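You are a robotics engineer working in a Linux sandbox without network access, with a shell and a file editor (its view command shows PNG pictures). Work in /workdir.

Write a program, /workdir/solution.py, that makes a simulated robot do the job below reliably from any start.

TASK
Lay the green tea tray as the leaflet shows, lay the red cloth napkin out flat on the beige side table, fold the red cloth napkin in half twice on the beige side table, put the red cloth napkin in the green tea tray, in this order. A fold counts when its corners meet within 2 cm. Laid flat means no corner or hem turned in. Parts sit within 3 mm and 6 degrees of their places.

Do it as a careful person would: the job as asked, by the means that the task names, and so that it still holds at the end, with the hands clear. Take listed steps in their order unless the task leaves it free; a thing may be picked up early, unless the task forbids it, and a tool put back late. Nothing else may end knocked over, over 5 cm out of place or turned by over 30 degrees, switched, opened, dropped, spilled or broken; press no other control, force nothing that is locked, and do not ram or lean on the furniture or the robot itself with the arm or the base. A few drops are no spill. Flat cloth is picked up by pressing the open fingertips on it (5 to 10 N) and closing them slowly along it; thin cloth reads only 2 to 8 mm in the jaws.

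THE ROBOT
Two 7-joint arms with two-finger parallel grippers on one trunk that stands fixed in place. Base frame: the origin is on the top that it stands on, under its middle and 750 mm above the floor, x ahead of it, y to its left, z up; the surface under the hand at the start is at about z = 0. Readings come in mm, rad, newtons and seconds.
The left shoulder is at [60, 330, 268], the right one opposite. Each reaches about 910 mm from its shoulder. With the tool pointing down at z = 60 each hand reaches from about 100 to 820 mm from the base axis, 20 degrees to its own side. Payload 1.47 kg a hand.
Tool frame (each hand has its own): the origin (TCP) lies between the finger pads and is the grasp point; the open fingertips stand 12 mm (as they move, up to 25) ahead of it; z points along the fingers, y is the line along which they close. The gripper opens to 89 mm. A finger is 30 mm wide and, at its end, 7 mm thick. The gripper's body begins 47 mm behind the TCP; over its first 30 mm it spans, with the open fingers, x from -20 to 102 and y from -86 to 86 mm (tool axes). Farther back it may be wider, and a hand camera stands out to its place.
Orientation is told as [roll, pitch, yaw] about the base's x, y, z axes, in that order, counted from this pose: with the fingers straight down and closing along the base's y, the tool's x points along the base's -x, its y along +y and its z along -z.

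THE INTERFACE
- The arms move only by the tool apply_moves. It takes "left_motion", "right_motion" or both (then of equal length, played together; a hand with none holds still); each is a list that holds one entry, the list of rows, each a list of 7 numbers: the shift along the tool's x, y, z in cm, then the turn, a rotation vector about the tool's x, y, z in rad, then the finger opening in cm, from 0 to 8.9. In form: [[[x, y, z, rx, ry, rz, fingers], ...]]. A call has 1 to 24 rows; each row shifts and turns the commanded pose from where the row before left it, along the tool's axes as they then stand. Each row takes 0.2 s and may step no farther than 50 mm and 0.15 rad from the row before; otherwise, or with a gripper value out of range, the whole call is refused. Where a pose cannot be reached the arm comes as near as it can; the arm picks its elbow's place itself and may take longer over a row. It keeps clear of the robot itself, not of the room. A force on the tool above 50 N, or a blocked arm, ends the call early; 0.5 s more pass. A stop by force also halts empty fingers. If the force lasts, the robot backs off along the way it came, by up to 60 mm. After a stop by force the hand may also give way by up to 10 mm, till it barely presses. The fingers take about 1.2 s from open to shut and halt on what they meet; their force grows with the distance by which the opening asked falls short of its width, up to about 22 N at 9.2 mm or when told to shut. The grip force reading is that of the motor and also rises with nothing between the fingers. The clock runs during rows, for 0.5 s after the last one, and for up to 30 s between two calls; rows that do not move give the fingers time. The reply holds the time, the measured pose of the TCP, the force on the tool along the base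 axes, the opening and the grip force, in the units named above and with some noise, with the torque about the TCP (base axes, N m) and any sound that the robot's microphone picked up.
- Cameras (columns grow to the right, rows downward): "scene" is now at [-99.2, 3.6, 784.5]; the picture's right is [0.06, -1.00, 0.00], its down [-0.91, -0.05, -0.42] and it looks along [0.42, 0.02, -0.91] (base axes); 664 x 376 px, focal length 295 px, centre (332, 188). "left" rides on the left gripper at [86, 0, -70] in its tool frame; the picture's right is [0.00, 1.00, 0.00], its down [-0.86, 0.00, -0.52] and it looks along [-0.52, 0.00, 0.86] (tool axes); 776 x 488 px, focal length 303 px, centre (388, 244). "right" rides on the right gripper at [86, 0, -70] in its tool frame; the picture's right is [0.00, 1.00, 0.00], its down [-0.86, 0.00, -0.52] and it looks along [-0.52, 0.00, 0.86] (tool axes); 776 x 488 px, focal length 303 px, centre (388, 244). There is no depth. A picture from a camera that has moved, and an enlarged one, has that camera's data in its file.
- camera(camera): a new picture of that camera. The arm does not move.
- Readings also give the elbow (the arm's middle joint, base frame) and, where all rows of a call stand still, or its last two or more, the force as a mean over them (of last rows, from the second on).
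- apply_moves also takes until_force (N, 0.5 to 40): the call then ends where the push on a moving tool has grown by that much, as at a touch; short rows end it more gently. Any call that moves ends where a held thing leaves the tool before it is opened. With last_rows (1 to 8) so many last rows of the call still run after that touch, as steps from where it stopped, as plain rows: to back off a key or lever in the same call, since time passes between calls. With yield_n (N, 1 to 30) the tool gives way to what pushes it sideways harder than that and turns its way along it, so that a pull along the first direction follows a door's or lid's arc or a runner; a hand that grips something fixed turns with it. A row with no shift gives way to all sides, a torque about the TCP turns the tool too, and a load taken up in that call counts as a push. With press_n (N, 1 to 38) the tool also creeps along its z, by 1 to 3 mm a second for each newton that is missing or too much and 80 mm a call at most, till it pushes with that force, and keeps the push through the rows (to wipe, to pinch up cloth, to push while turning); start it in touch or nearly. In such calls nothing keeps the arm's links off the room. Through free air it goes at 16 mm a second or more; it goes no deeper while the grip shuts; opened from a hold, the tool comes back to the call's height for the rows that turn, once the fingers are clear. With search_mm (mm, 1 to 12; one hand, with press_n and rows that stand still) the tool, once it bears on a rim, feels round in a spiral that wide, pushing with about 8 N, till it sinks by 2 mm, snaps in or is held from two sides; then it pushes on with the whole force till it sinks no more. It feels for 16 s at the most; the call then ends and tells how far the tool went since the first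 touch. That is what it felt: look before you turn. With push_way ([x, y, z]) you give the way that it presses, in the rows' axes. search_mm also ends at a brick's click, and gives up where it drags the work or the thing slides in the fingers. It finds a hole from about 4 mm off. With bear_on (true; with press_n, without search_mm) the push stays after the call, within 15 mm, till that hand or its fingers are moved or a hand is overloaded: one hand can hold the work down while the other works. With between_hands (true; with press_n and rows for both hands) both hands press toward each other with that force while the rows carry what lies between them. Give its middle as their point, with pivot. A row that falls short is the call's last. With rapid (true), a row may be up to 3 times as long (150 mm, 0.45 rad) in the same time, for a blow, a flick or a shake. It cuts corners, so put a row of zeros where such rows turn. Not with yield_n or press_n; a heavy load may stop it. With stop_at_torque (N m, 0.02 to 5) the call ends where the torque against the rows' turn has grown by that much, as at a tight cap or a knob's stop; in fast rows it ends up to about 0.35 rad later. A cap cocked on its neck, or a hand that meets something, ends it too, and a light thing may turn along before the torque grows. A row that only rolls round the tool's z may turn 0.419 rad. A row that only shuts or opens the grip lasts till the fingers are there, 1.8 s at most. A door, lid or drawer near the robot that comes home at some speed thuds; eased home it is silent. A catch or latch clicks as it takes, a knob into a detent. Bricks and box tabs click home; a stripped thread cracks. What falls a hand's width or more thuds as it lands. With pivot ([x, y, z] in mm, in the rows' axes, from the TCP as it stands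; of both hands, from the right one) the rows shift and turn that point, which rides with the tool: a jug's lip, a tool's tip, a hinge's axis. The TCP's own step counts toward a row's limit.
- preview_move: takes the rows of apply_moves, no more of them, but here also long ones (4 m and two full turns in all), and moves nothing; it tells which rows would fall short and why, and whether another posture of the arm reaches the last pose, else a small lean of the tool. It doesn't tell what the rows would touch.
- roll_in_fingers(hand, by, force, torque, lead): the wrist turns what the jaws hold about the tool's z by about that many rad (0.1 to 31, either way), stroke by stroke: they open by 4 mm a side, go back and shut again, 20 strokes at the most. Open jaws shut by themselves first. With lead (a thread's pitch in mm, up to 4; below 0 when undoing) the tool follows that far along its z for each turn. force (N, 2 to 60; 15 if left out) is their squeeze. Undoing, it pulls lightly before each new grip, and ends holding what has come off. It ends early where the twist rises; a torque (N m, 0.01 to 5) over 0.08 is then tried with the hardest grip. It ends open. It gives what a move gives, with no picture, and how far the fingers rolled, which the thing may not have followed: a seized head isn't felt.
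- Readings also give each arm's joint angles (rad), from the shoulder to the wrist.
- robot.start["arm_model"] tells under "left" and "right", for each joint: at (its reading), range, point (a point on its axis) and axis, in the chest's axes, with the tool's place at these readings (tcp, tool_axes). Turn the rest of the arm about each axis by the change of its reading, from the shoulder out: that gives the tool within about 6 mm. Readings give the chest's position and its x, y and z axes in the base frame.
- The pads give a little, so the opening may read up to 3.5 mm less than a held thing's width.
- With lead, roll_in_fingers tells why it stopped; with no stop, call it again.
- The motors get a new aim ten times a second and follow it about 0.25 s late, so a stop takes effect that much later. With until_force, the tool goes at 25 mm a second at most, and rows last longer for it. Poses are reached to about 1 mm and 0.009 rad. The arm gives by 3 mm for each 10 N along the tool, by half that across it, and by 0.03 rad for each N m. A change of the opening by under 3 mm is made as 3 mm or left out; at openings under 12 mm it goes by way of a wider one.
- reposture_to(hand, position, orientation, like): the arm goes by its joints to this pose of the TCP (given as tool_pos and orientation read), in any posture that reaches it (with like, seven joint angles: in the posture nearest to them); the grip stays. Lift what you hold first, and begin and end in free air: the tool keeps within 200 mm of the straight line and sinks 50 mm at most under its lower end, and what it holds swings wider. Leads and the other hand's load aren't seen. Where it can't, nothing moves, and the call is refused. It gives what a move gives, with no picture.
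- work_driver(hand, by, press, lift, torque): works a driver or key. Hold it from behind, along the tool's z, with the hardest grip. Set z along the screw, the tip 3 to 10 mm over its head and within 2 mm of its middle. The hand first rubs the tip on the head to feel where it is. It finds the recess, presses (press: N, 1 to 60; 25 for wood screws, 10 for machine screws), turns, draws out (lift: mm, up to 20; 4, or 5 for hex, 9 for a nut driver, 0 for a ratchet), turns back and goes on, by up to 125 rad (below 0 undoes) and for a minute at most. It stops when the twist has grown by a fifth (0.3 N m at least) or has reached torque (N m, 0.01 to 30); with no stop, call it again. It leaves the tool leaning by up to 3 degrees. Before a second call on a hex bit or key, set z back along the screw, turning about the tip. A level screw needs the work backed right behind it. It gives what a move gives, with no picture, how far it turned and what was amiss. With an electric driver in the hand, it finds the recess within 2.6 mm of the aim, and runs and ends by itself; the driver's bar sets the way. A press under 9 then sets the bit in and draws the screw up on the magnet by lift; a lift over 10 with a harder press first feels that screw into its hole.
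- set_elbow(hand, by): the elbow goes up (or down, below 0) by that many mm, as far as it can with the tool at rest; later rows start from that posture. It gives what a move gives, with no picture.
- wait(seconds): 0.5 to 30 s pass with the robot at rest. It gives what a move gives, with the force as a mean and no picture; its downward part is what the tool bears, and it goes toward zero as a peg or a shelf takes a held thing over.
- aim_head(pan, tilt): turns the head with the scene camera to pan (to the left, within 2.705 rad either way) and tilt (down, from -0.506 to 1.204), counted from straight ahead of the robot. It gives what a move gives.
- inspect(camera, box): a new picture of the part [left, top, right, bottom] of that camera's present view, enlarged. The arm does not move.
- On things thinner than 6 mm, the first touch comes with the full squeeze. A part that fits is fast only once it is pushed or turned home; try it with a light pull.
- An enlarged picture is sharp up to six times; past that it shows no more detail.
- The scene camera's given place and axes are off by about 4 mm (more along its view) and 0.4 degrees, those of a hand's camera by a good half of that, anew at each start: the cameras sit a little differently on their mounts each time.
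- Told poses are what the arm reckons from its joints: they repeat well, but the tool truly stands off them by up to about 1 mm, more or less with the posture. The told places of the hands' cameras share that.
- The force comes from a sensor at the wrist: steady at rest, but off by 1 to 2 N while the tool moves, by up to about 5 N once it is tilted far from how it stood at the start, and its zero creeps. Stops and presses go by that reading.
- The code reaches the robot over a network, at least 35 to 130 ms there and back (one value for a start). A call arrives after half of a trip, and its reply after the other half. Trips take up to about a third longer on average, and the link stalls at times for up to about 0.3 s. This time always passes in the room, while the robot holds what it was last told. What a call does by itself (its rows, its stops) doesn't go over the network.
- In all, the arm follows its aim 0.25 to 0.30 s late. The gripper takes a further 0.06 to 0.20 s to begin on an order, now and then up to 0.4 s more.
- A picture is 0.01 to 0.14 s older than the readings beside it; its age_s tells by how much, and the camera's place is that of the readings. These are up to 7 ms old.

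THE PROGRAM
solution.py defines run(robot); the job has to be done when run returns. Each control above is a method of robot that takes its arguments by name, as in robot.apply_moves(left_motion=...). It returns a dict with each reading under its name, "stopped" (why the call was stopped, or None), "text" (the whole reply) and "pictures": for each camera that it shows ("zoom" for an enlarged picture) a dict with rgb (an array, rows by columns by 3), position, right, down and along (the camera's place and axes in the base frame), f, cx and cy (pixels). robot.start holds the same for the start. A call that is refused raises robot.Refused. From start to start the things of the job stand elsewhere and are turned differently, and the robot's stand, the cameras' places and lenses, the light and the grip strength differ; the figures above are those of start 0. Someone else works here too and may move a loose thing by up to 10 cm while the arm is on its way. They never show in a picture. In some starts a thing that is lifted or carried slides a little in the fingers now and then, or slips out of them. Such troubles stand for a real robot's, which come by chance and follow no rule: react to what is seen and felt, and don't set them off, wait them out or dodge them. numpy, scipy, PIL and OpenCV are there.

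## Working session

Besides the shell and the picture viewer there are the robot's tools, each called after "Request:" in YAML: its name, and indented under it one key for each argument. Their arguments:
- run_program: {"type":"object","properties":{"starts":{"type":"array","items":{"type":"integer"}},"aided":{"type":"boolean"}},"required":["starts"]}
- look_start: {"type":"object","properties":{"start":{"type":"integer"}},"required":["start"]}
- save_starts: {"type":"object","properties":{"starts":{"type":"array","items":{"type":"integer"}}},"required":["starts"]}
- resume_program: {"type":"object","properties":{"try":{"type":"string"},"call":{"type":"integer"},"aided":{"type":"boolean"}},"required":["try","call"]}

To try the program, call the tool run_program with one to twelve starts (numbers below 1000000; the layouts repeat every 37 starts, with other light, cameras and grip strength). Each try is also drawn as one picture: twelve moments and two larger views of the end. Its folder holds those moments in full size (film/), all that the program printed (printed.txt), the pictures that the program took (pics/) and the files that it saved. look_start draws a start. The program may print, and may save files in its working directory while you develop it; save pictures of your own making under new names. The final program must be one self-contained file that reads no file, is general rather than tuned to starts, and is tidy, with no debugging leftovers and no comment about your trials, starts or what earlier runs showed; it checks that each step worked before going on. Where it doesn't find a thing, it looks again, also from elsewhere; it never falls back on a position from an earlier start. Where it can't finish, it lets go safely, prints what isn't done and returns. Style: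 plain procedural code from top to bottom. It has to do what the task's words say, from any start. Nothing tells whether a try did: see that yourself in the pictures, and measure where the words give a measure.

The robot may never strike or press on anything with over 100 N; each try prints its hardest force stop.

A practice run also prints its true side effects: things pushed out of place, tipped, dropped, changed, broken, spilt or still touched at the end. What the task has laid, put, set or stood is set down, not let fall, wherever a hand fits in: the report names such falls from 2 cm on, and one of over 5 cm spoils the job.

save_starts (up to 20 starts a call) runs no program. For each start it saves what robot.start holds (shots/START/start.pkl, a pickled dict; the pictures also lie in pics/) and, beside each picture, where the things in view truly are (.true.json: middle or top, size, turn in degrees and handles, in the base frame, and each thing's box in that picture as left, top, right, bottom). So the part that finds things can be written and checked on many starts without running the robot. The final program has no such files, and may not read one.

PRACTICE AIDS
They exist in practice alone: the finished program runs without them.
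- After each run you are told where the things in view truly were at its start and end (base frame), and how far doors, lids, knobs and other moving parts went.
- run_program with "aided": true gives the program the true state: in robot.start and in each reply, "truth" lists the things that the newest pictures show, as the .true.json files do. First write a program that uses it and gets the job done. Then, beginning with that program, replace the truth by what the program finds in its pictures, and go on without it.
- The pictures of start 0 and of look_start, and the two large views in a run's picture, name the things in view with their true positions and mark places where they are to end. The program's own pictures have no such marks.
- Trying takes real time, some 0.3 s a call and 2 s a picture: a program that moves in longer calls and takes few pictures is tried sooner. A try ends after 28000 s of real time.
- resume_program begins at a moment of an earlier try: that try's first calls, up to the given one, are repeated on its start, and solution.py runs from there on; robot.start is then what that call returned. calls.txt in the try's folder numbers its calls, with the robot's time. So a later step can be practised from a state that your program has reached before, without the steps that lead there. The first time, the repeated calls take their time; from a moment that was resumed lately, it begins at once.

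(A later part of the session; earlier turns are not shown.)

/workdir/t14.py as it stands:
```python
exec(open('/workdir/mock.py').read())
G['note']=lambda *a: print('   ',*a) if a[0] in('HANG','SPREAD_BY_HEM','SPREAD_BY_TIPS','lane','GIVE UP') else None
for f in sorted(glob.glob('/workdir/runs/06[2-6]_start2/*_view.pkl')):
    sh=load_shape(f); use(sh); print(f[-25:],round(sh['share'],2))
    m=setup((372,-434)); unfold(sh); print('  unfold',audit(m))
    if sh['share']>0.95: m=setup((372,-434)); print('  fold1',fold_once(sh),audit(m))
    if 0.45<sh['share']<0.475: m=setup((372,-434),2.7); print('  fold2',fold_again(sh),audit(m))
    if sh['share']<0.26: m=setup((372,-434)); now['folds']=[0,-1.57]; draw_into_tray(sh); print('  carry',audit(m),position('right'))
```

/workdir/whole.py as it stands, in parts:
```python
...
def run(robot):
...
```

Request:
run_program:
  starts: [0,1,3,4,6,7,8,9,10,11,12,14]
  aided: true

```text
start 0: the program ran to its end; ended at 324 s after 208 calls; force stops 2, the hardest at 59 N; side effects: none; picture: runs/067_start0/film.png
truly, at the start (base frame, mm): wooden cup holder middle [410.0, 474.0, 8.0], turned -53.0 degrees; white tea beaker middle [313.0, 577.0, 38.0], turned 169.0 degrees; wooden cup holder middle [354.0, 331.0, 8.0], turned -83.0 degrees; white tea beaker middle [631.0, 466.0, 38.0], turned -82.0 degrees; brass sugar pot middle [573.0, 350.0, 24.0], turned 81.0 degrees; sugar pot lid middle [471.0, 323.0, 15.0], turned 143.0 degrees; beige side table top [297.0, 46.0, 0.0], turned -90.0 degrees; tea tray top [322.0, -284.0, 4.0], turned -90.0 degrees
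truly, at the end (base frame, mm): wooden cup holder middle [431.0, -205.0, 12.0], turned 3.0 degrees; white tea beaker middle [430.0, -364.0, 47.0], turned -145.0 degrees; wooden cup holder middle [431.0, -363.0, 12.0], turned 4.0 degrees; white tea beaker middle [631.0, 466.0, 38.0], turned -82.0 degrees; brass sugar pot middle [431.0, -283.0, 28.0], turned -29.0 degrees; sugar pot lid middle [431.0, -284.0, 60.0], turned 49.0 degrees; red cloth napkin middle [221.0, 466.0, 23.0], its own corners [[254.0, 462.0, 1.0], [258.0, 352.0, 1.0], [282.0, 480.0, 38.0], [148.0, 592.0, 8.0]], 19% lying open; beige side table top [297.0, 46.0, 0.0], turned -90.0 degrees; tea tray top [322.0, -284.0, 4.0], turned -90.0 degrees; green tea tray middle [322.0, -284.0, 10.0], turned -90.0 degrees; tea tray leaflet middle [591.0, -339.0, 133.0], turned -90.0 degrees
FAILED the left arm is held up on its way

start 1: the program ran to its end; ended at 1316 s after 799 calls; force stops 0; side effects: none; picture: runs/067_start1/film.png
truly, at the start (base frame, mm): wooden cup holder middle [440.0, 414.0, 8.0], turned 67.0 degrees; white tea beaker middle [633.0, 362.0, 38.0], turned -83.0 degrees; wooden cup holder middle [496.0, 270.0, 8.0], turned -118.0 degrees; white tea beaker middle [585.0, 268.0, 38.0], turned 5.0 degrees; brass sugar pot middle [442.0, 153.0, 24.0], turned -93.0 degrees; sugar pot lid middle [617.0, 171.0, 15.0], turned 130.0 degrees; red cloth napkin middle [264.0, 314.0, 25.0], its own corners [[317.0, 306.0, 1.0], [294.0, 205.0, 1.0], [325.0, 301.0, 43.0], [232.0, 416.0, 5.0]], 18% lying open; beige side table top [347.0, -104.0, 0.0], turned -90.0 degrees; tea tray top [372.0, -434.0, 4.0], turned -90.0 degrees; green tea tray middle [372.0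, -434.0, 10.0], turned -90.0 degrees
truly, at the end (base frame, mm): wooden cup holder middle [479.0, -356.0, 12.0], turned 129.0 degrees; white tea beaker middle [481.0, -355.0, 47.0], turned -17.0 degrees; wooden cup holder middle [480.0, -515.0, 12.0], turned -40.0 degrees; white tea beaker middle [480.0, -514.0, 47.0], turned 92.0 degrees; brass sugar pot middle [480.0, -435.0, 28.0], turned 153.0 degrees; sugar pot lid middle [480.0, -435.0, 60.0], turned 66.0 degrees; red cloth napkin middle [423.0, 81.0, 1.0], its own corners [[528.0, 278.0, 1.0], [234.0, 187.0, 2.0], [318.0, -106.0, 2.0], [617.0, -25.0, 1.0]], 98% lying open; beige side table top [347.0, -104.0, 0.0], turned -90.0 degrees; tea tray top [372.0, -434.0, 4.0], turned -90.0 degrees
FAILED time is up

start 3: the program ran to its end; ended at 38 s after 24 calls; force stops 2, the hardest at 64 N; side effects: none; picture: runs/067_start3/film.png
truly, at the start (base frame, mm): wooden cup holder middle [420.0, 326.0, 8.0], turned -90.0 degrees; white tea beaker middle [513.0, 412.0, 38.0], turned -37.0 degrees; wooden cup holder middle [458.0, 159.0, 8.0], turned 95.0 degrees; white tea beaker middle [545.0, 295.0, 38.0], turned 124.0 degrees; brass sugar pot middle [661.0, 332.0, 24.0], turned -120.0 degrees; sugar pot lid middle [572.0, 170.0, 15.0], turned 52.0 degrees; red cloth napkin middle [306.0, 229.0, 22.0], its own corners [[339.0, 237.0, 1.0], [338.0, 119.0, 1.0], [362.0, 224.0, 40.0], [222.0, 349.0, 15.0]], 20% lying open; beige side table top [347.0, -104.0, 0.0], turned -90.0 degrees; tea tray top [372.0, -434.0, 4.0], turned -90.0 degrees
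truly, at the end (base frame, mm): wooden cup holder middle [420.0, 326.0, 8.0], turned -90.0 degrees; white tea beaker middle [513.0, 412.0, 38.0], turned -37.0 degrees; wooden cup holder middle [458.0, 159.0, 8.0], turned 95.0 degrees; white tea beaker middle [545.0, 295.0, 38.0], turned 124.0 degrees; brass sugar pot middle [705.0, 401.0, 24.0], turned -123.0 degrees; sugar pot lid middle [572.0, 170.0, 15.0], turned 52.0 degrees; red cloth napkin middle [306.0, 229.0, 22.0], its own corners [[339.0, 237.0, 1.0], [338.0, 119.0, 1.0], [362.0, 224.0, 40.0], [222.0, 349.0, 15.0]], 20% lying open; beige side table top [347.0, -104.0, 0.0], turned -90.0 degrees; tea tray top [372.0, -434.0, 4.0], turned -90.0 degrees; green tea tray middle [372.0, -434.0, 10.0], turned -90.0 degrees; tea tray leaflet middle [650.0, -466.0, 133.0], turned -90.0 degrees
FAILED the left arm is held up on its way

start 4: the program ran to its end; ended at 315 s after 202 calls; force stops 0; side effects: none; picture: runs/067_start4/film.png
truly, at the start (base frame, mm): wooden cup holder middle [410.0, 523.0, 8.0], turned -105.0 degrees; white tea beaker middle [666.0, 399.0, 38.0], turned 117.0 degrees; wooden cup holder middle [410.0, 377.0, 8.0], turned -113.0 degrees; white tea beaker middle [557.0, 339.0, 38.0], turned -7.0 degrees; brass sugar pot middle [467.0, 279.0, 24.0], turned -162.0 degrees; sugar pot lid middle [550.0, 451.0, 15.0], turned -118.0 degrees; red cloth napkin middle [306.0, 333.0, 24.0], its own corners [[352.0, 344.0, 1.0], [345.0, 229.0, 1.0], [351.0, 341.0, 57.0], [196.0, 416.0, 31.0]], 19% lying open; beige side table top [347.0, 46.0, 0.0], turned -90.0 degrees; tea tray top [372.0, -284.0, 4.0], turned -90.0 degrees; tea tray leaflet middle [641.0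, -339.0, 133.0], turned -90.0 degrees; green tea tray middle [372.0, -284.0, 10.0], turned -90.0 degrees
truly, at the end (base frame, mm): wooden cup holder middle [480.0, -206.0, 12.0], turned -45.0 degrees; white tea beaker middle [666.0, 399.0, 38.0], turned 117.0 degrees; wooden cup holder middle [478.0, -363.0, 12.0], turned -32.0 degrees; white tea beaker middle [479.0, -363.0, 47.0], turned 90.0 degrees; brass sugar pot middle [480.0, -285.0, 28.0], turned 105.0 degrees; sugar pot lid middle [480.0, -284.0, 60.0], turned 137.0 degrees; red cloth napkin middle [306.0, 333.0, 24.0], its own corners [[352.0, 344.0, 1.0], [345.0, 229.0, 1.0], [351.0, 341.0, 57.0], [196.0, 416.0, 31.0]], 19% lying open; beige side table top [347.0, 46.0, 0.0], turned -90.0 degrees; tea tray top [372.0, -284.0, 4.0], turned -90.0 degrees; green tea tray middle [372.0, -284.0, 10.0], turned -90.0 degrees; tea tray leaflet middle [641.0, -339.0, 133.0], turned -90.0 degrees
FAILED the left arm is held up on its way

start 6: the program ran to its end; ended at 1313 s after 711 calls; force stops 0; side effects: none; picture: runs/067_start6/film.png
truly, at the start (base frame, mm): wooden cup holder middle [434.0, 523.0, 8.0], turned -2.0 degrees; white tea beaker middle [579.0, 536.0, 38.0], turned 90.0 degrees; wooden cup holder middle [423.0, 369.0, 8.0], turned -75.0 degrees; white tea beaker middle [589.0, 445.0, 38.0], turned -22.0 degrees; brass sugar pot middle [503.0, 284.0, 24.0], turned -17.0 degrees; sugar pot lid middle [642.0, 345.0, 15.0], turned 117.0 degrees; red cloth napkin middle [265.0, 414.0, 26.0], its own corners [[280.0, 426.0, 1.0], [329.0, 331.0, 1.0], [318.0, 420.0, 39.0], [146.0, 488.0, 11.0]], 20% lying open; beige side table top [347.0, 46.0, 0.0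], turned -90.0 degrees; tea tray top [372.0, -284.0, 4.0], turned -90.0 degrees; green tea tray middle [372.0, -284.0, 10.0], turned -90.0 degrees; tea tray leaflet middle [652.0, -344.0, 133.0], turned -90.0 degrees
truly, at the end (base frame, mm): wooden cup holder middle [479.0, -206.0, 12.0], turned 58.0 degrees; white tea beaker middle [479.0, -205.0, 47.0], turned 155.0 degrees; red cloth napkin middle [444.0, 286.0, 2.0], its own corners [[579.0, 116.0, 2.0], [276.0, 154.0, 13.0], [307.0, 404.0, 1.0], [615.0, 424.0, 2.0]], 91% lying open; beige side table top [347.0, 46.0, 0.0], turned -90.0 degrees; tea tray top [372.0, -284.0, 4.0], turned -90.0 degrees
FAILED time is up

start 7: the program ran to its end; ended at 1265 s after 709 calls; force stops 0; side effects: none; picture: runs/067_start7/film.png
truly, at the start (base frame, mm): wooden cup holder middle [425.0, 403.0, 8.0], turned -83.0 degrees; white tea beaker middle [532.0, 375.0, 38.0], turned 33.0 degrees; wooden cup holder middle [517.0, 286.0, 8.0], turned -102.0 degrees; white tea beaker middle [609.0, 227.0, 38.0], turned 132.0 degrees; brass sugar pot middle [490.0, 193.0, 24.0], turned -107.0 degrees; sugar pot lid middle [627.0, 420.0, 15.0], turned 29.0 degrees; red cloth napkin middle [256.0, 333.0, 20.0], its own corners [[300.0, 330.0, 1.0], [266.0, 223.0, 1.0], [277.0, 325.0, 52.0], [164.0, 445.0, 1.0]], 21% lying open; beige side table top [347.0, -54.0, 0.0], turned -90.0 degrees; tea tray top [372.0, -384.0, 4.0], turned -90.0 degrees; green tea tray middle [372.0, -384.0, 10.0], turned -90.0 degrees
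truly, at the end (base frame, mm): wooden cup holder middle [479.0, -304.0, 12.0], turned -15.0 degrees; white tea beaker middle [480.0, -305.0, 47.0], turned 110.0 degrees; wooden cup holder middle [480.0, -463.0, 12.0], turned -14.0 degrees; brass sugar pot middle [480.0, -384.0, 28.0], turned 154.0 degrees; sugar pot lid middle [479.0, -384.0, 60.0], turned -77.0 degrees; red cloth napkin middle [437.0, 118.0, 2.0], its own corners [[536.0, 316.0, 1.0], [632.0, 19.0, 1.0], [339.0, -70.0, 1.0], [242.0, 214.0, 1.0]], 97% lying open; beige side table top [347.0, -54.0, 0.0], turned -90.0 degrees; tea tray top [372.0, -384.0, 4.0], turned -90.0 degrees
FAILED time is up

start 8: the program ran to its end; ended at 1111 s after 611 calls; force stops 0; side effects: none; picture: runs/067_start8/film.png
truly, at the start (base frame, mm): wooden cup holder middle [425.0, 493.0, 8.0], turned 22.0 degrees; white tea beaker middle [527.0, 369.0, 38.0], turned 88.0 degrees; wooden cup holder middle [576.0, 582.0, 8.0], turned 36.0 degrees; white tea beaker middle [533.0, 487.0, 38.0], turned -90.0 degrees; brass sugar pot middle [616.0, 465.0, 24.0], turned -157.0 degrees; sugar pot lid middle [411.0, 385.0, 15.0], turned -91.0 degrees; beige side table top [347.0, 146.0, 0.0], turned -90.0 degrees; tea tray top [372.0, -184.0, 4.0], turned -90.0 degrees; green tea tray middle [372.0, -184.0, 10.0], turned -90.0 degrees; tea tray leaflet middle [641.0, -239.0, 133.0], turned -90.0 degrees
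truly, at the end (base frame, mm): white tea beaker middle [480.0, -264.0, 47.0], turned -157.0 degrees; wooden cup holder middle [481.0, -105.0, 12.0], turned 114.0 degrees; white tea beaker middle [480.0, -105.0, 47.0], turned 0.0 degrees; red cloth napkin middle [422.0, 358.0, 4.0], its own corners [[580.0, 473.0, 2.0], [536.0, 179.0, 5.0], [240.0, 240.0, 13.0], [333.0, 520.0, 19.0]], 85% lying open; beige side table top [347.0, 146.0, 0.0], turned -90.0 degrees; green tea tray middle [372.0, -184.0, 10.0], turned -90.0 degrees
FAILED time is up

start 9: the program ran to its end; ended at 1115 s after 629 calls; force stops 1, the hardest at 50 N; side effects: none; picture: runs/067_start9/film.png
truly, at the start (base frame, mm): wooden cup holder middle [481.0, 396.0, 8.0], turned -79.0 degrees; white tea beaker middle [565.0, 497.0, 38.0], turned 147.0 degrees; wooden cup holder middle [379.0, 468.0, 8.0], turned 28.0 degrees; white tea beaker middle [478.0, 302.0, 38.0], turned -2.0 degrees; brass sugar pot middle [445.0, 215.0, 24.0], turned -156.0 degrees; sugar pot lid middle [667.0, 271.0, 15.0], turned -174.0 degrees; red cloth napkin middle [264.0, 349.0, 26.0], its own corners [[306.0, 345.0, 1.0], [291.0, 248.0, 1.0], [310.0, 296.0, 44.0], [254.0, 418.0, 45.0]], 17% lying open; beige side table top [347.0, -4.0, 0.0], turned -90.0 degrees; tea tray top [372.0, -334.0, 4.0], turned -90.0 degrees
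truly, at the end (base frame, mm): wooden cup holder middle [480.0, -413.0, 12.0], turned -3.0 degrees; white tea beaker middle [480.0, -256.0, 47.0], turned -148.0 degrees; wooden cup holder middle [480.0, -255.0, 12.0], turned 89.0 degrees; white tea beaker middle [480.0, -414.0, 47.0], turned 90.0 degrees; brass sugar pot middle [481.0, -335.0, 28.0], turned 113.0 degrees; sugar pot lid middle [481.0, -335.0, 60.0], turned 93.0 degrees; red cloth napkin middle [456.0, 237.0, 4.0], its own corners [[297.0, 144.0, 1.0], [331.0, 382.0, 8.0], [622.0, 375.0, 18.0], [588.0, 100.0, 1.0]], 80% lying open; beige side table top [347.0, -4.0, 0.0], turned -90.0 degrees; tea tray top [372.0, -334.0, 4.0], turned -90.0 degrees; green tea tray middle [372.0, -334.0, 10.0], turned -90.0 degrees
FAILED the right arm is held up on its way

start 10: the program ran to its end; ended at 0 s after 0 calls; force stops 0; side effects: none; picture: runs/067_start10/film.png
truly, at the start (base frame, mm): wooden cup holder middle [537.0, 354.0, 8.0], turned 144.0 degrees; white tea beaker middle [432.0, 131.0, 38.0], turned 16.0 degrees; wooden cup holder middle [407.0, 293.0, 8.0], turned 83.0 degrees; white tea beaker middle [638.0, 207.0, 38.0], turned 172.0 degrees; brass sugar pot middle [656.0, 362.0, 24.0], turned -154.0 degrees; sugar pot lid middle [523.0, 149.0, 15.0], turned -73.0 degrees; red cloth napkin middle [287.0, 264.0, 18.0], its own corners [[317.0, 267.0, 1.0], [325.0, 148.0, 1.0], [349.0, 195.0, 24.0], [242.0, 373.0, 1.0]], 24% lying open; beige side table top [347.0, -104.0, 0.0], turned -90.0 degrees; tea tray top [372.0, -434.0, 4.0], turned -90.0 degrees; green tea tray middle [372.0, -434.0, 10.0], turned -90.0 degrees; tea tray leaflet middle [647.0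, -461.0, 133.0], turned -89.0 degrees
truly, at the end (base frame, mm): wooden cup holder middle [537.0, 354.0, 8.0], turned 144.0 degrees; white tea beaker middle [432.0, 131.0, 38.0], turned 16.0 degrees; wooden cup holder middle [407.0, 293.0, 8.0], turned 83.0 degrees; white tea beaker middle [638.0, 207.0, 38.0], turned 172.0 degrees; brass sugar pot middle [656.0, 362.0, 24.0], turned -154.0 degrees; sugar pot lid middle [523.0, 149.0, 15.0], turned -73.0 degrees; red cloth napkin middle [287.0, 264.0, 18.0], its own corners [[317.0, 267.0, 1.0], [325.0, 148.0, 1.0], [349.0, 195.0, 24.0], [242.0, 373.0, 1.0]], 24% lying open; beige side table top [347.0, -104.0, 0.0], turned -90.0 degrees; tea tray top [372.0, -434.0, 4.0], turned -90.0 degrees; green tea tray middle [372.0, -434.0, 10.0], turned -90.0 degrees; tea tray leaflet middle [647.0, -461.0, 133.0], turned -89.0 degrees
FAILED Traceback (most recent call last):
  File "solution.py", line 1684, in run
    lay_tray()
    ~~~~~~~~^^
  File "solution.py", line 1016, in lay_tray
    straighten(hand)
    ~~~~~~~~~~^^^^^^
  File "solution.py", line 632, in straighten
    rise(hand, spot[2])
    ~~~~^^^^^^^^^^^^^^^
  File "solution.py", line 702, in rise
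    mind_elbow(hand, [{"p": at(position(hand), z)}], enough=10.0)
    ~~~~~~~~~~^^^^^^^^^^^^^^^^^^^^^^^^^^^^^^^^^^^^^^^^^^^^^^^^^^^
  File "solution.py", line 595, in mind_elbow
    choices = [(merit(start) + 4, None)]
                ~~~~~^^^^^^^
  File "solution.py", line 589, in merit
    values.append(ease(hand, angles))
                  ~~~~^^^^^^^^^^^^^^
  File "solution.py", line 574, in ease
    wall = now["table"][1][1] - (points[3][1] + FOREARM[0] * pivots[3][1] + FOREARM[1])
           ~~~^^^^^^^^^
KeyError: 'table'

start 11: the program ran to its end; ended at 434 s after 270 calls; force stops 0; side effects: none; picture: runs/067_start11/film.png
truly, at the start (base frame, mm): wooden cup holder middle [485.0, 471.0, 8.0], turned -167.0 degrees; white tea beaker middle [584.0, 534.0, 38.0], turned 126.0 degrees; wooden cup holder middle [378.0, 490.0, 8.0], turned -24.0 degrees; white tea beaker middle [373.0, 341.0, 38.0], turned -96.0 degrees; brass sugar pot middle [334.0, 597.0, 24.0], turned -80.0 degrees; sugar pot lid middle [482.0, 320.0, 15.0], turned -135.0 degrees; red cloth napkin middle [210.0, 421.0, 22.0], its own corners [[251.0, 421.0, 1.0], [243.0, 320.0, 1.0], [265.0, 373.0, 35.0], [224.0, 494.0, 27.0]], 18% lying open; beige side table top [297.0, 96.0, 0.0], turned -90.0 degrees; tea tray top [322.0, -234.0, 4.0], turned -90.0 degrees
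truly, at the end (base frame, mm): wooden cup holder middle [432.0, -155.0, 12.0], turned -95.0 degrees; white tea beaker middle [431.0, -155.0, 47.0], turned -168.0 degrees; wooden cup holder middle [429.0, -313.0, 12.0], turned 41.0 degrees; white tea beaker middle [430.0, -313.0, 47.0], turned 6.0 degrees; brass sugar pot middle [430.0, -234.0, 28.0], turned 144.0 degrees; sugar pot lid middle [430.0, -234.0, 60.0], turned 137.0 degrees; red cloth napkin middle [210.0, 421.0, 22.0], its own corners [[251.0, 421.0, 1.0], [243.0, 320.0, 1.0], [265.0, 373.0, 35.0], [224.0, 494.0, 27.0]], 18% lying open; beige side table top [297.0, 96.0, 0.0], turned -90.0 degrees; tea tray top [322.0, -234.0, 4.0], turned -90.0 degrees; green tea tray middle [322.0, -234.0, 10.0], turned -90.0 degrees; tea tray leaflet middle [594.0, -277.0, 133.0], turned -90.0 degrees
FAILED the napkin lies out of reach

start 12: the program ran to its end; ended at 1154 s after 643 calls; force stops 0; side effects: none; picture: runs/067_start12/film.png
truly, at the start (base frame, mm): wooden cup holder middle [405.0, 346.0, 8.0], turned 30.0 degrees; white tea beaker middle [526.0, 502.0, 38.0], turned 109.0 degrees; wooden cup holder middle [520.0, 370.0, 8.0], turned -99.0 degrees; white tea beaker middle [606.0, 271.0, 38.0], turned -19.0 degrees; brass sugar pot middle [616.0, 400.0, 24.0], turned -123.0 degrees; sugar pot lid middle [428.0, 251.0, 15.0], turned -150.0 degrees; red cloth napkin middle [266.0, 399.0, 18.0], its own corners [[310.0, 406.0, 1.0], [335.0, 302.0, 1.0], [168.0, 344.0, 1.0], [159.0, 498.0, 14.0]], 25% lying open; beige side table top [347.0, -4.0, 0.0], turned -90.0 degrees; tea tray top [372.0, -334.0, 4.0], turned -90.0 degrees; green tea tray middle [372.0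, -334.0, 10.0], turned -90.0 degrees
truly, at the end (base frame, mm): wooden cup holder middle [481.0, -413.0, 12.0], turned 111.0 degrees; white tea beaker middle [480.0, -256.0, 47.0], turned 179.0 degrees; wooden cup holder middle [481.0, -256.0, 12.0], turned -15.0 degrees; white tea beaker middle [481.0, -414.0, 47.0], turned 79.0 degrees; brass sugar pot middle [481.0, -334.0, 28.0], turned 122.0 degrees; sugar pot lid middle [481.0, -335.0, 60.0], turned 131.0 degrees; red cloth napkin middle [381.0, 57.0, 13.0], its own corners [[362.0, 57.0, 1.0], [354.0, -104.0, 22.0], [272.0, 57.0, 1.0], [483.0, 199.0, 9.0]], 32% lying open; beige side table top [347.0, -4.0, 0.0], turned -90.0 degrees; tea tray top [372.0, -334.0, 4.0], turned -90.0 degrees; green tea tray middle [372.0, -334.0, 10.0], turned -90.0 degrees; tea tray leaflet middle [641.0, -389.0, 133.0], turned -90.0 degrees
FAILED time is up

start 14: the program ran to its end; ended at 1128 s after 619 calls; force stops 0; side effects: none; picture: runs/067_start14/film.png
truly, at the start (base frame, mm): wooden cup holder middle [405.0, 363.0, 8.0], turned -102.0 degrees; white tea beaker middle [501.0, 125.0, 38.0], turned -171.0 degrees; wooden cup holder middle [409.0, 229.0, 8.0], turned -87.0 degrees; white tea beaker middle [570.0, 338.0, 38.0], turned 75.0 degrees; brass sugar pot middle [419.0, 142.0, 24.0], turned -71.0 degrees; sugar pot lid middle [517.0, 433.0, 15.0], turned 24.0 degrees; red cloth napkin middle [309.0, 274.0, 24.0], its own corners [[343.0, 272.0, 1.0], [323.0, 167.0, 1.0], [358.0, 256.0, 26.0], [244.0, 405.0, 20.0]], 20% lying open; beige side table top [347.0, -104.0, 0.0], turned -90.0 degrees; tea tray top [372.0, -434.0, 4.0], turned -90.0 degrees
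truly, at the end (base frame, mm): wooden cup holder middle [480.0, -355.0, 12.0], turned -36.0 degrees; white tea beaker middle [480.0, -514.0, 47.0], turned -66.0 degrees; wooden cup holder middle [480.0, -513.0, 12.0], turned 0.0 degrees; brass sugar pot middle [480.0, -435.0, 28.0], turned -164.0 degrees; sugar pot lid middle [481.0, -435.0, 60.0], turned -99.0 degrees; red cloth napkin middle [356.0, 142.0, 5.0], its own corners [[385.0, -55.0, 9.0], [536.0, 190.0, 1.0], [292.0, 342.0, 1.0], [195.0, 125.0, 1.0]], 77% lying open; beige side table top [347.0, -104.0, 0.0], turned -90.0 degrees; tea tray top [372.0, -434.0, 4.0], turned -90.0 degrees
FAILED time is up
```

```bash
cd /workdir
for s in 0 3 4 9; do echo "== $s"; grep -n "STOP\|TEXT" runs/067_start$s/log.txt | cut -c1-220 | tail -6; tail -5 runs/067_start$s/log.txt | cut -c1-220; tail -5 runs/067_start$s/joints.txt | python3 -c "
import sys,json
for l in sys.stdin:
    r=json.loads(l); o=8 if $s==9 else 2; print('   ',r[0][:6],r[1],*r[o:o+6])"; done
```

```text
== 0
42:322 STOP apply_moves stopped in row 7 (left hand): the force on the tool passed its limit at 51 N (the readings are from after the stop); the commanded pose is now the measured one
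43:324 STOP apply_moves stopped in row 1 (left hand): the force on the tool passed its limit at 59 N (the readings are from after the stop); the commanded pose is now the measured one
316   true beaker [ 430.06 -362.67    4.  ] err [0.06 1.33] [9.0, 85.0] tilt 0 vs ring
318 elbow left 19.4 24.03 [400.8 438.8 320.7] [ 0.31 -0.48 -0.49  2.17 -0.22  1.41 -2.13] [-0.27 -0.41 -0.03  2.18 -0.01  1.38 -2.33]
322 STOP apply_moves stopped in row 7 (left hand): the force on the tool passed its limit at 51 N (the readings are from after the stop); the commanded pose is now the measured one
324 STOP apply_moves stopped in row 1 (left hand): the force on the tool passed its limit at 59 N (the readings are from after the stop); the commanded pose is now the measured one
324 END 7.2
    apply_ 315.9 [400.8, 438.8, 320.7] [0.002, 0.0, 1.107] [0.309, -0.478, -0.487, 2.171, -0.222, 1.407, -2.128] [-22.1, 382.1, 548.9] [-0.3, 0.2, -0.2] 77.0
    apply_ 317.9 [400.8, 438.8, 320.7] [0.002, 0.0, 1.107] [0.309, -0.478, -0.487, 2.171, -0.222, 1.405, -2.128] [-22.1, 382.1, 548.9] [-0.6, -0.3, -0.2] 77.0
    repost 320.3 [400.1, 439.2, 321.1] [0.0, -0.002, 1.107] [-0.295, -0.414, -0.012, 2.178, -0.007, 1.377, -2.339] [-7.0, 310.3, 557.0] [-0.6, -0.5, -0.4] 77.0
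    apply_ 322.5 [614.9, 464.5, 151.3] [0.011, 0.007, 1.529] [-0.255, 0.415, 0.019, 1.714, -0.005, 1.023, -1.848] [220.8, 371.0, 515.0] [-1.4, -0.8, 0.0] 86.8
    apply_ 323.5 [621.9, 464.7, 144.0] [-0.096, -0.019, 1.536] [-0.257, 0.372, 0.021, 1.831, -0.002, 0.841, -1.843] [211.0, 368.1, 522.0] [-1.0, -1.4, -0.8] 88.6
== 3
6:37 STOP apply_moves stopped in row 2 (left hand): the force on the tool passed its limit at 60 N (the readings are from after the stop); the commanded pose is now the measured one
7:38 STOP apply_moves stopped in row 2 (left hand): the force on the tool passed its limit at 64 N (the readings are from after the stop); the commanded pose is now the measured one
31 take failed None 41.9
34 elbow left 17.05 22.76 [659.7 331.9 140.9] [ 0.05  0.52 -0.07  1.59  0.04  1.03 -1.61] [ 0.16  0.52 -0.21  1.59  0.12  1.04 -1.66]
37 STOP apply_moves stopped in row 2 (left hand): the force on the tool passed its limit at 60 N (the readings are from after the stop); the commanded pose is now the measured one
38 STOP apply_moves stopped in row 2 (left hand): the force on the tool passed its limit at 64 N (the readings are from after the stop); the commanded pose is now the measured one
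38 END 0.9
    apply_ 32.4 [659.4, 331.3, 41.2] [0.002, -0.002, 1.555] [0.058, 0.663, -0.072, 1.665, 0.059, 0.817, -1.625] [282.0, 321.1, 466.8] [0.2, 0.0, -0.5] 76.0
    apply_ 34.0 [659.7, 331.9, 140.9] [0.0, -0.002, 1.553] [0.054, 0.517, -0.07, 1.595, 0.038, 1.031, -1.614] [250.1, 323.2, 496.8] [0.2, 0.2, 0.6] 76.0
    repost 35.5 [659.6, 331.8, 140.4] [0.002, -0.002, 1.553] [0.178, 0.527, -0.225, 1.593, 0.129, 1.038, -1.67] [251.1, 307.0, 496.1] [0.0, 0.2, 0.2] 76.0
    apply_ 36.9 [667.2, 345.9, 141.4] [-0.024, 0.0, 1.529] [0.148, 0.532, -0.216, 1.587, 0.131, 1.012, -1.719] [251.9, 312.9, 494.2] [-4.5, 0.0, 1.6] 84.8
    apply_ 37.9 [670.0, 352.2, 141.3] [-0.071, -0.018, 1.492] [0.141, 0.506, -0.211, 1.641, 0.117, 0.934, -1.756] [247.2, 315.0, 499.1] [-2.7, -0.4, -0.1] 83.2
== 4
303 sight beaker [-0.31 -0.15] 0.55 [-0.57  0.12]
303   true beaker [ 479.5  -362.56    4.  ] err [0.5  0.44] [9.0, 85.0] tilt 0 vs ring
308   true beaker [667.44 400.3    0.  ] err [1.44 1.3 ] [0.0, 76.0] tilt 0 -26.25
310 take failed stopped in row 3 (left hand): the force on the tool changed by as much as was asked; the commanded pose now lies on the row's line, as far along as the tool got 76.0
315 END 7.3
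    apply_ 310.5 [669.8, 399.1, 105.7] [-0.023, -0.003, 1.552] [0.009, 0.595, -0.152, 1.587, 0.105, 0.944, -1.766] [267.0, 336.0, 482.0] [-6.1, -0.6, 1.7] 76.0
    apply_ 311.3 [669.3, 398.8, 106.3] [-0.016, -0.003, 1.553] [0.01, 0.599, -0.152, 1.58, 0.101, 0.956, -1.761] [268.1, 336.1, 481.0] [-9.1, -1.1, 2.9] 76.0
    apply_ 312.8 [668.4, 399.9, 160.8] [0.007, -0.002, 1.558] [0.003, 0.55, -0.152, 1.487, 0.086, 1.119, -1.749] [257.1, 337.0, 490.9] [-6.7, -0.2, -3.8] 75.3
    apply_ 314.5 [668.4, 400.4, 148.0] [-0.056, -0.002, 1.555] [0.002, 0.515, -0.147, 1.597, 0.094, 0.983, -1.761] [249.0, 337.1, 497.9] [-18.4, -1.8, 6.4] 88.5
    apply_ 315.4 [667.9, 400.0, 148.2] [-0.049, -0.004, 1.56] [0.003, 0.518, -0.147, 1.588, 0.091, 0.993, -1.752] [250.1, 336.9, 497.0] [-27.6, -3.3, 16.2] 88.9
== 9
11:80 STOP apply_moves stopped in row 8 (left hand): the force on the tool passed its limit at 50 N (the readings are from after the stop); the commanded pose is now the measured one
149:1114 TEXT apply_moves ['right hand out of reach, approached as far as the arm can: row 14 (row 14: the arm would meet the other arm; short by 24.0 mm and 0.052 rad)']
150:1114 TEXT apply_moves ['right hand out of reach, approached as far as the arm can: row 1 (row 1: the arm would meet the other arm; short by 38.0 mm and 0.035 rad)']
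1107 SPREAD_BY_TIPS 1.81 [array([291.91, 117.79]), array([590.53, 102.71])]
1107 lane [230.   305.72] 2.84 (370.0, 308) free 8.58 lies 13.81
1114 TEXT apply_moves ['right hand out of reach, approached as far as the arm can: row 14 (row 14: the arm would meet the other arm; short by 24.0 mm and 0.052 rad)']
1114 TEXT apply_moves ['right hand out of reach, approached as far as the arm can: row 1 (row 1: the arm would meet the other arm; short by 38.0 mm and 0.035 rad)']
1114 END 45.5
    apply_ 1104.5 [330.5, -469.3, 321.8] [0.0, -0.003, -2.142] [-0.021, -0.641, -0.325, 2.304, -0.197, 1.456, -1.262] [-75.1, -344.0, 533.1] [0.2, 0.4, 0.9] 29.9
    apply_ 1106.9 [330.5, -469.3, 321.8] [0.0, -0.003, -2.142] [-0.021, -0.641, -0.325, 2.304, -0.197, 1.456, -1.262] [-75.1, -344.0, 533.1] [0.2, 0.4, 1.0] 29.9
    apply_ 1109.4 [330.5, -469.3, 321.8] [0.0, -0.003, -2.142] [-0.021, -0.641, -0.325, 2.304, -0.197, 1.456, -1.262] [-76.1, -344.1, 533.0] [0.4, 0.5, 1.0] 29.9
    apply_ 1113.7 [339.8, 47.3, 147.5] [0.059, 0.093, -0.857] [0.564, 0.056, 0.342, 2.246, 0.087, 0.768, -1.436] [106.0, -280.0, 557.8] [3.9, -34.3, 13.5] 45.2
    apply_ 1114.5 [342.4, 48.6, 147.5] [0.061, 0.093, -0.855] [0.564, 0.065, 0.342, 2.238, 0.082, 0.77, -1.438] [107.9, -279.0, 557.1] [3.8, -33.7, 13.7] 45.2
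```

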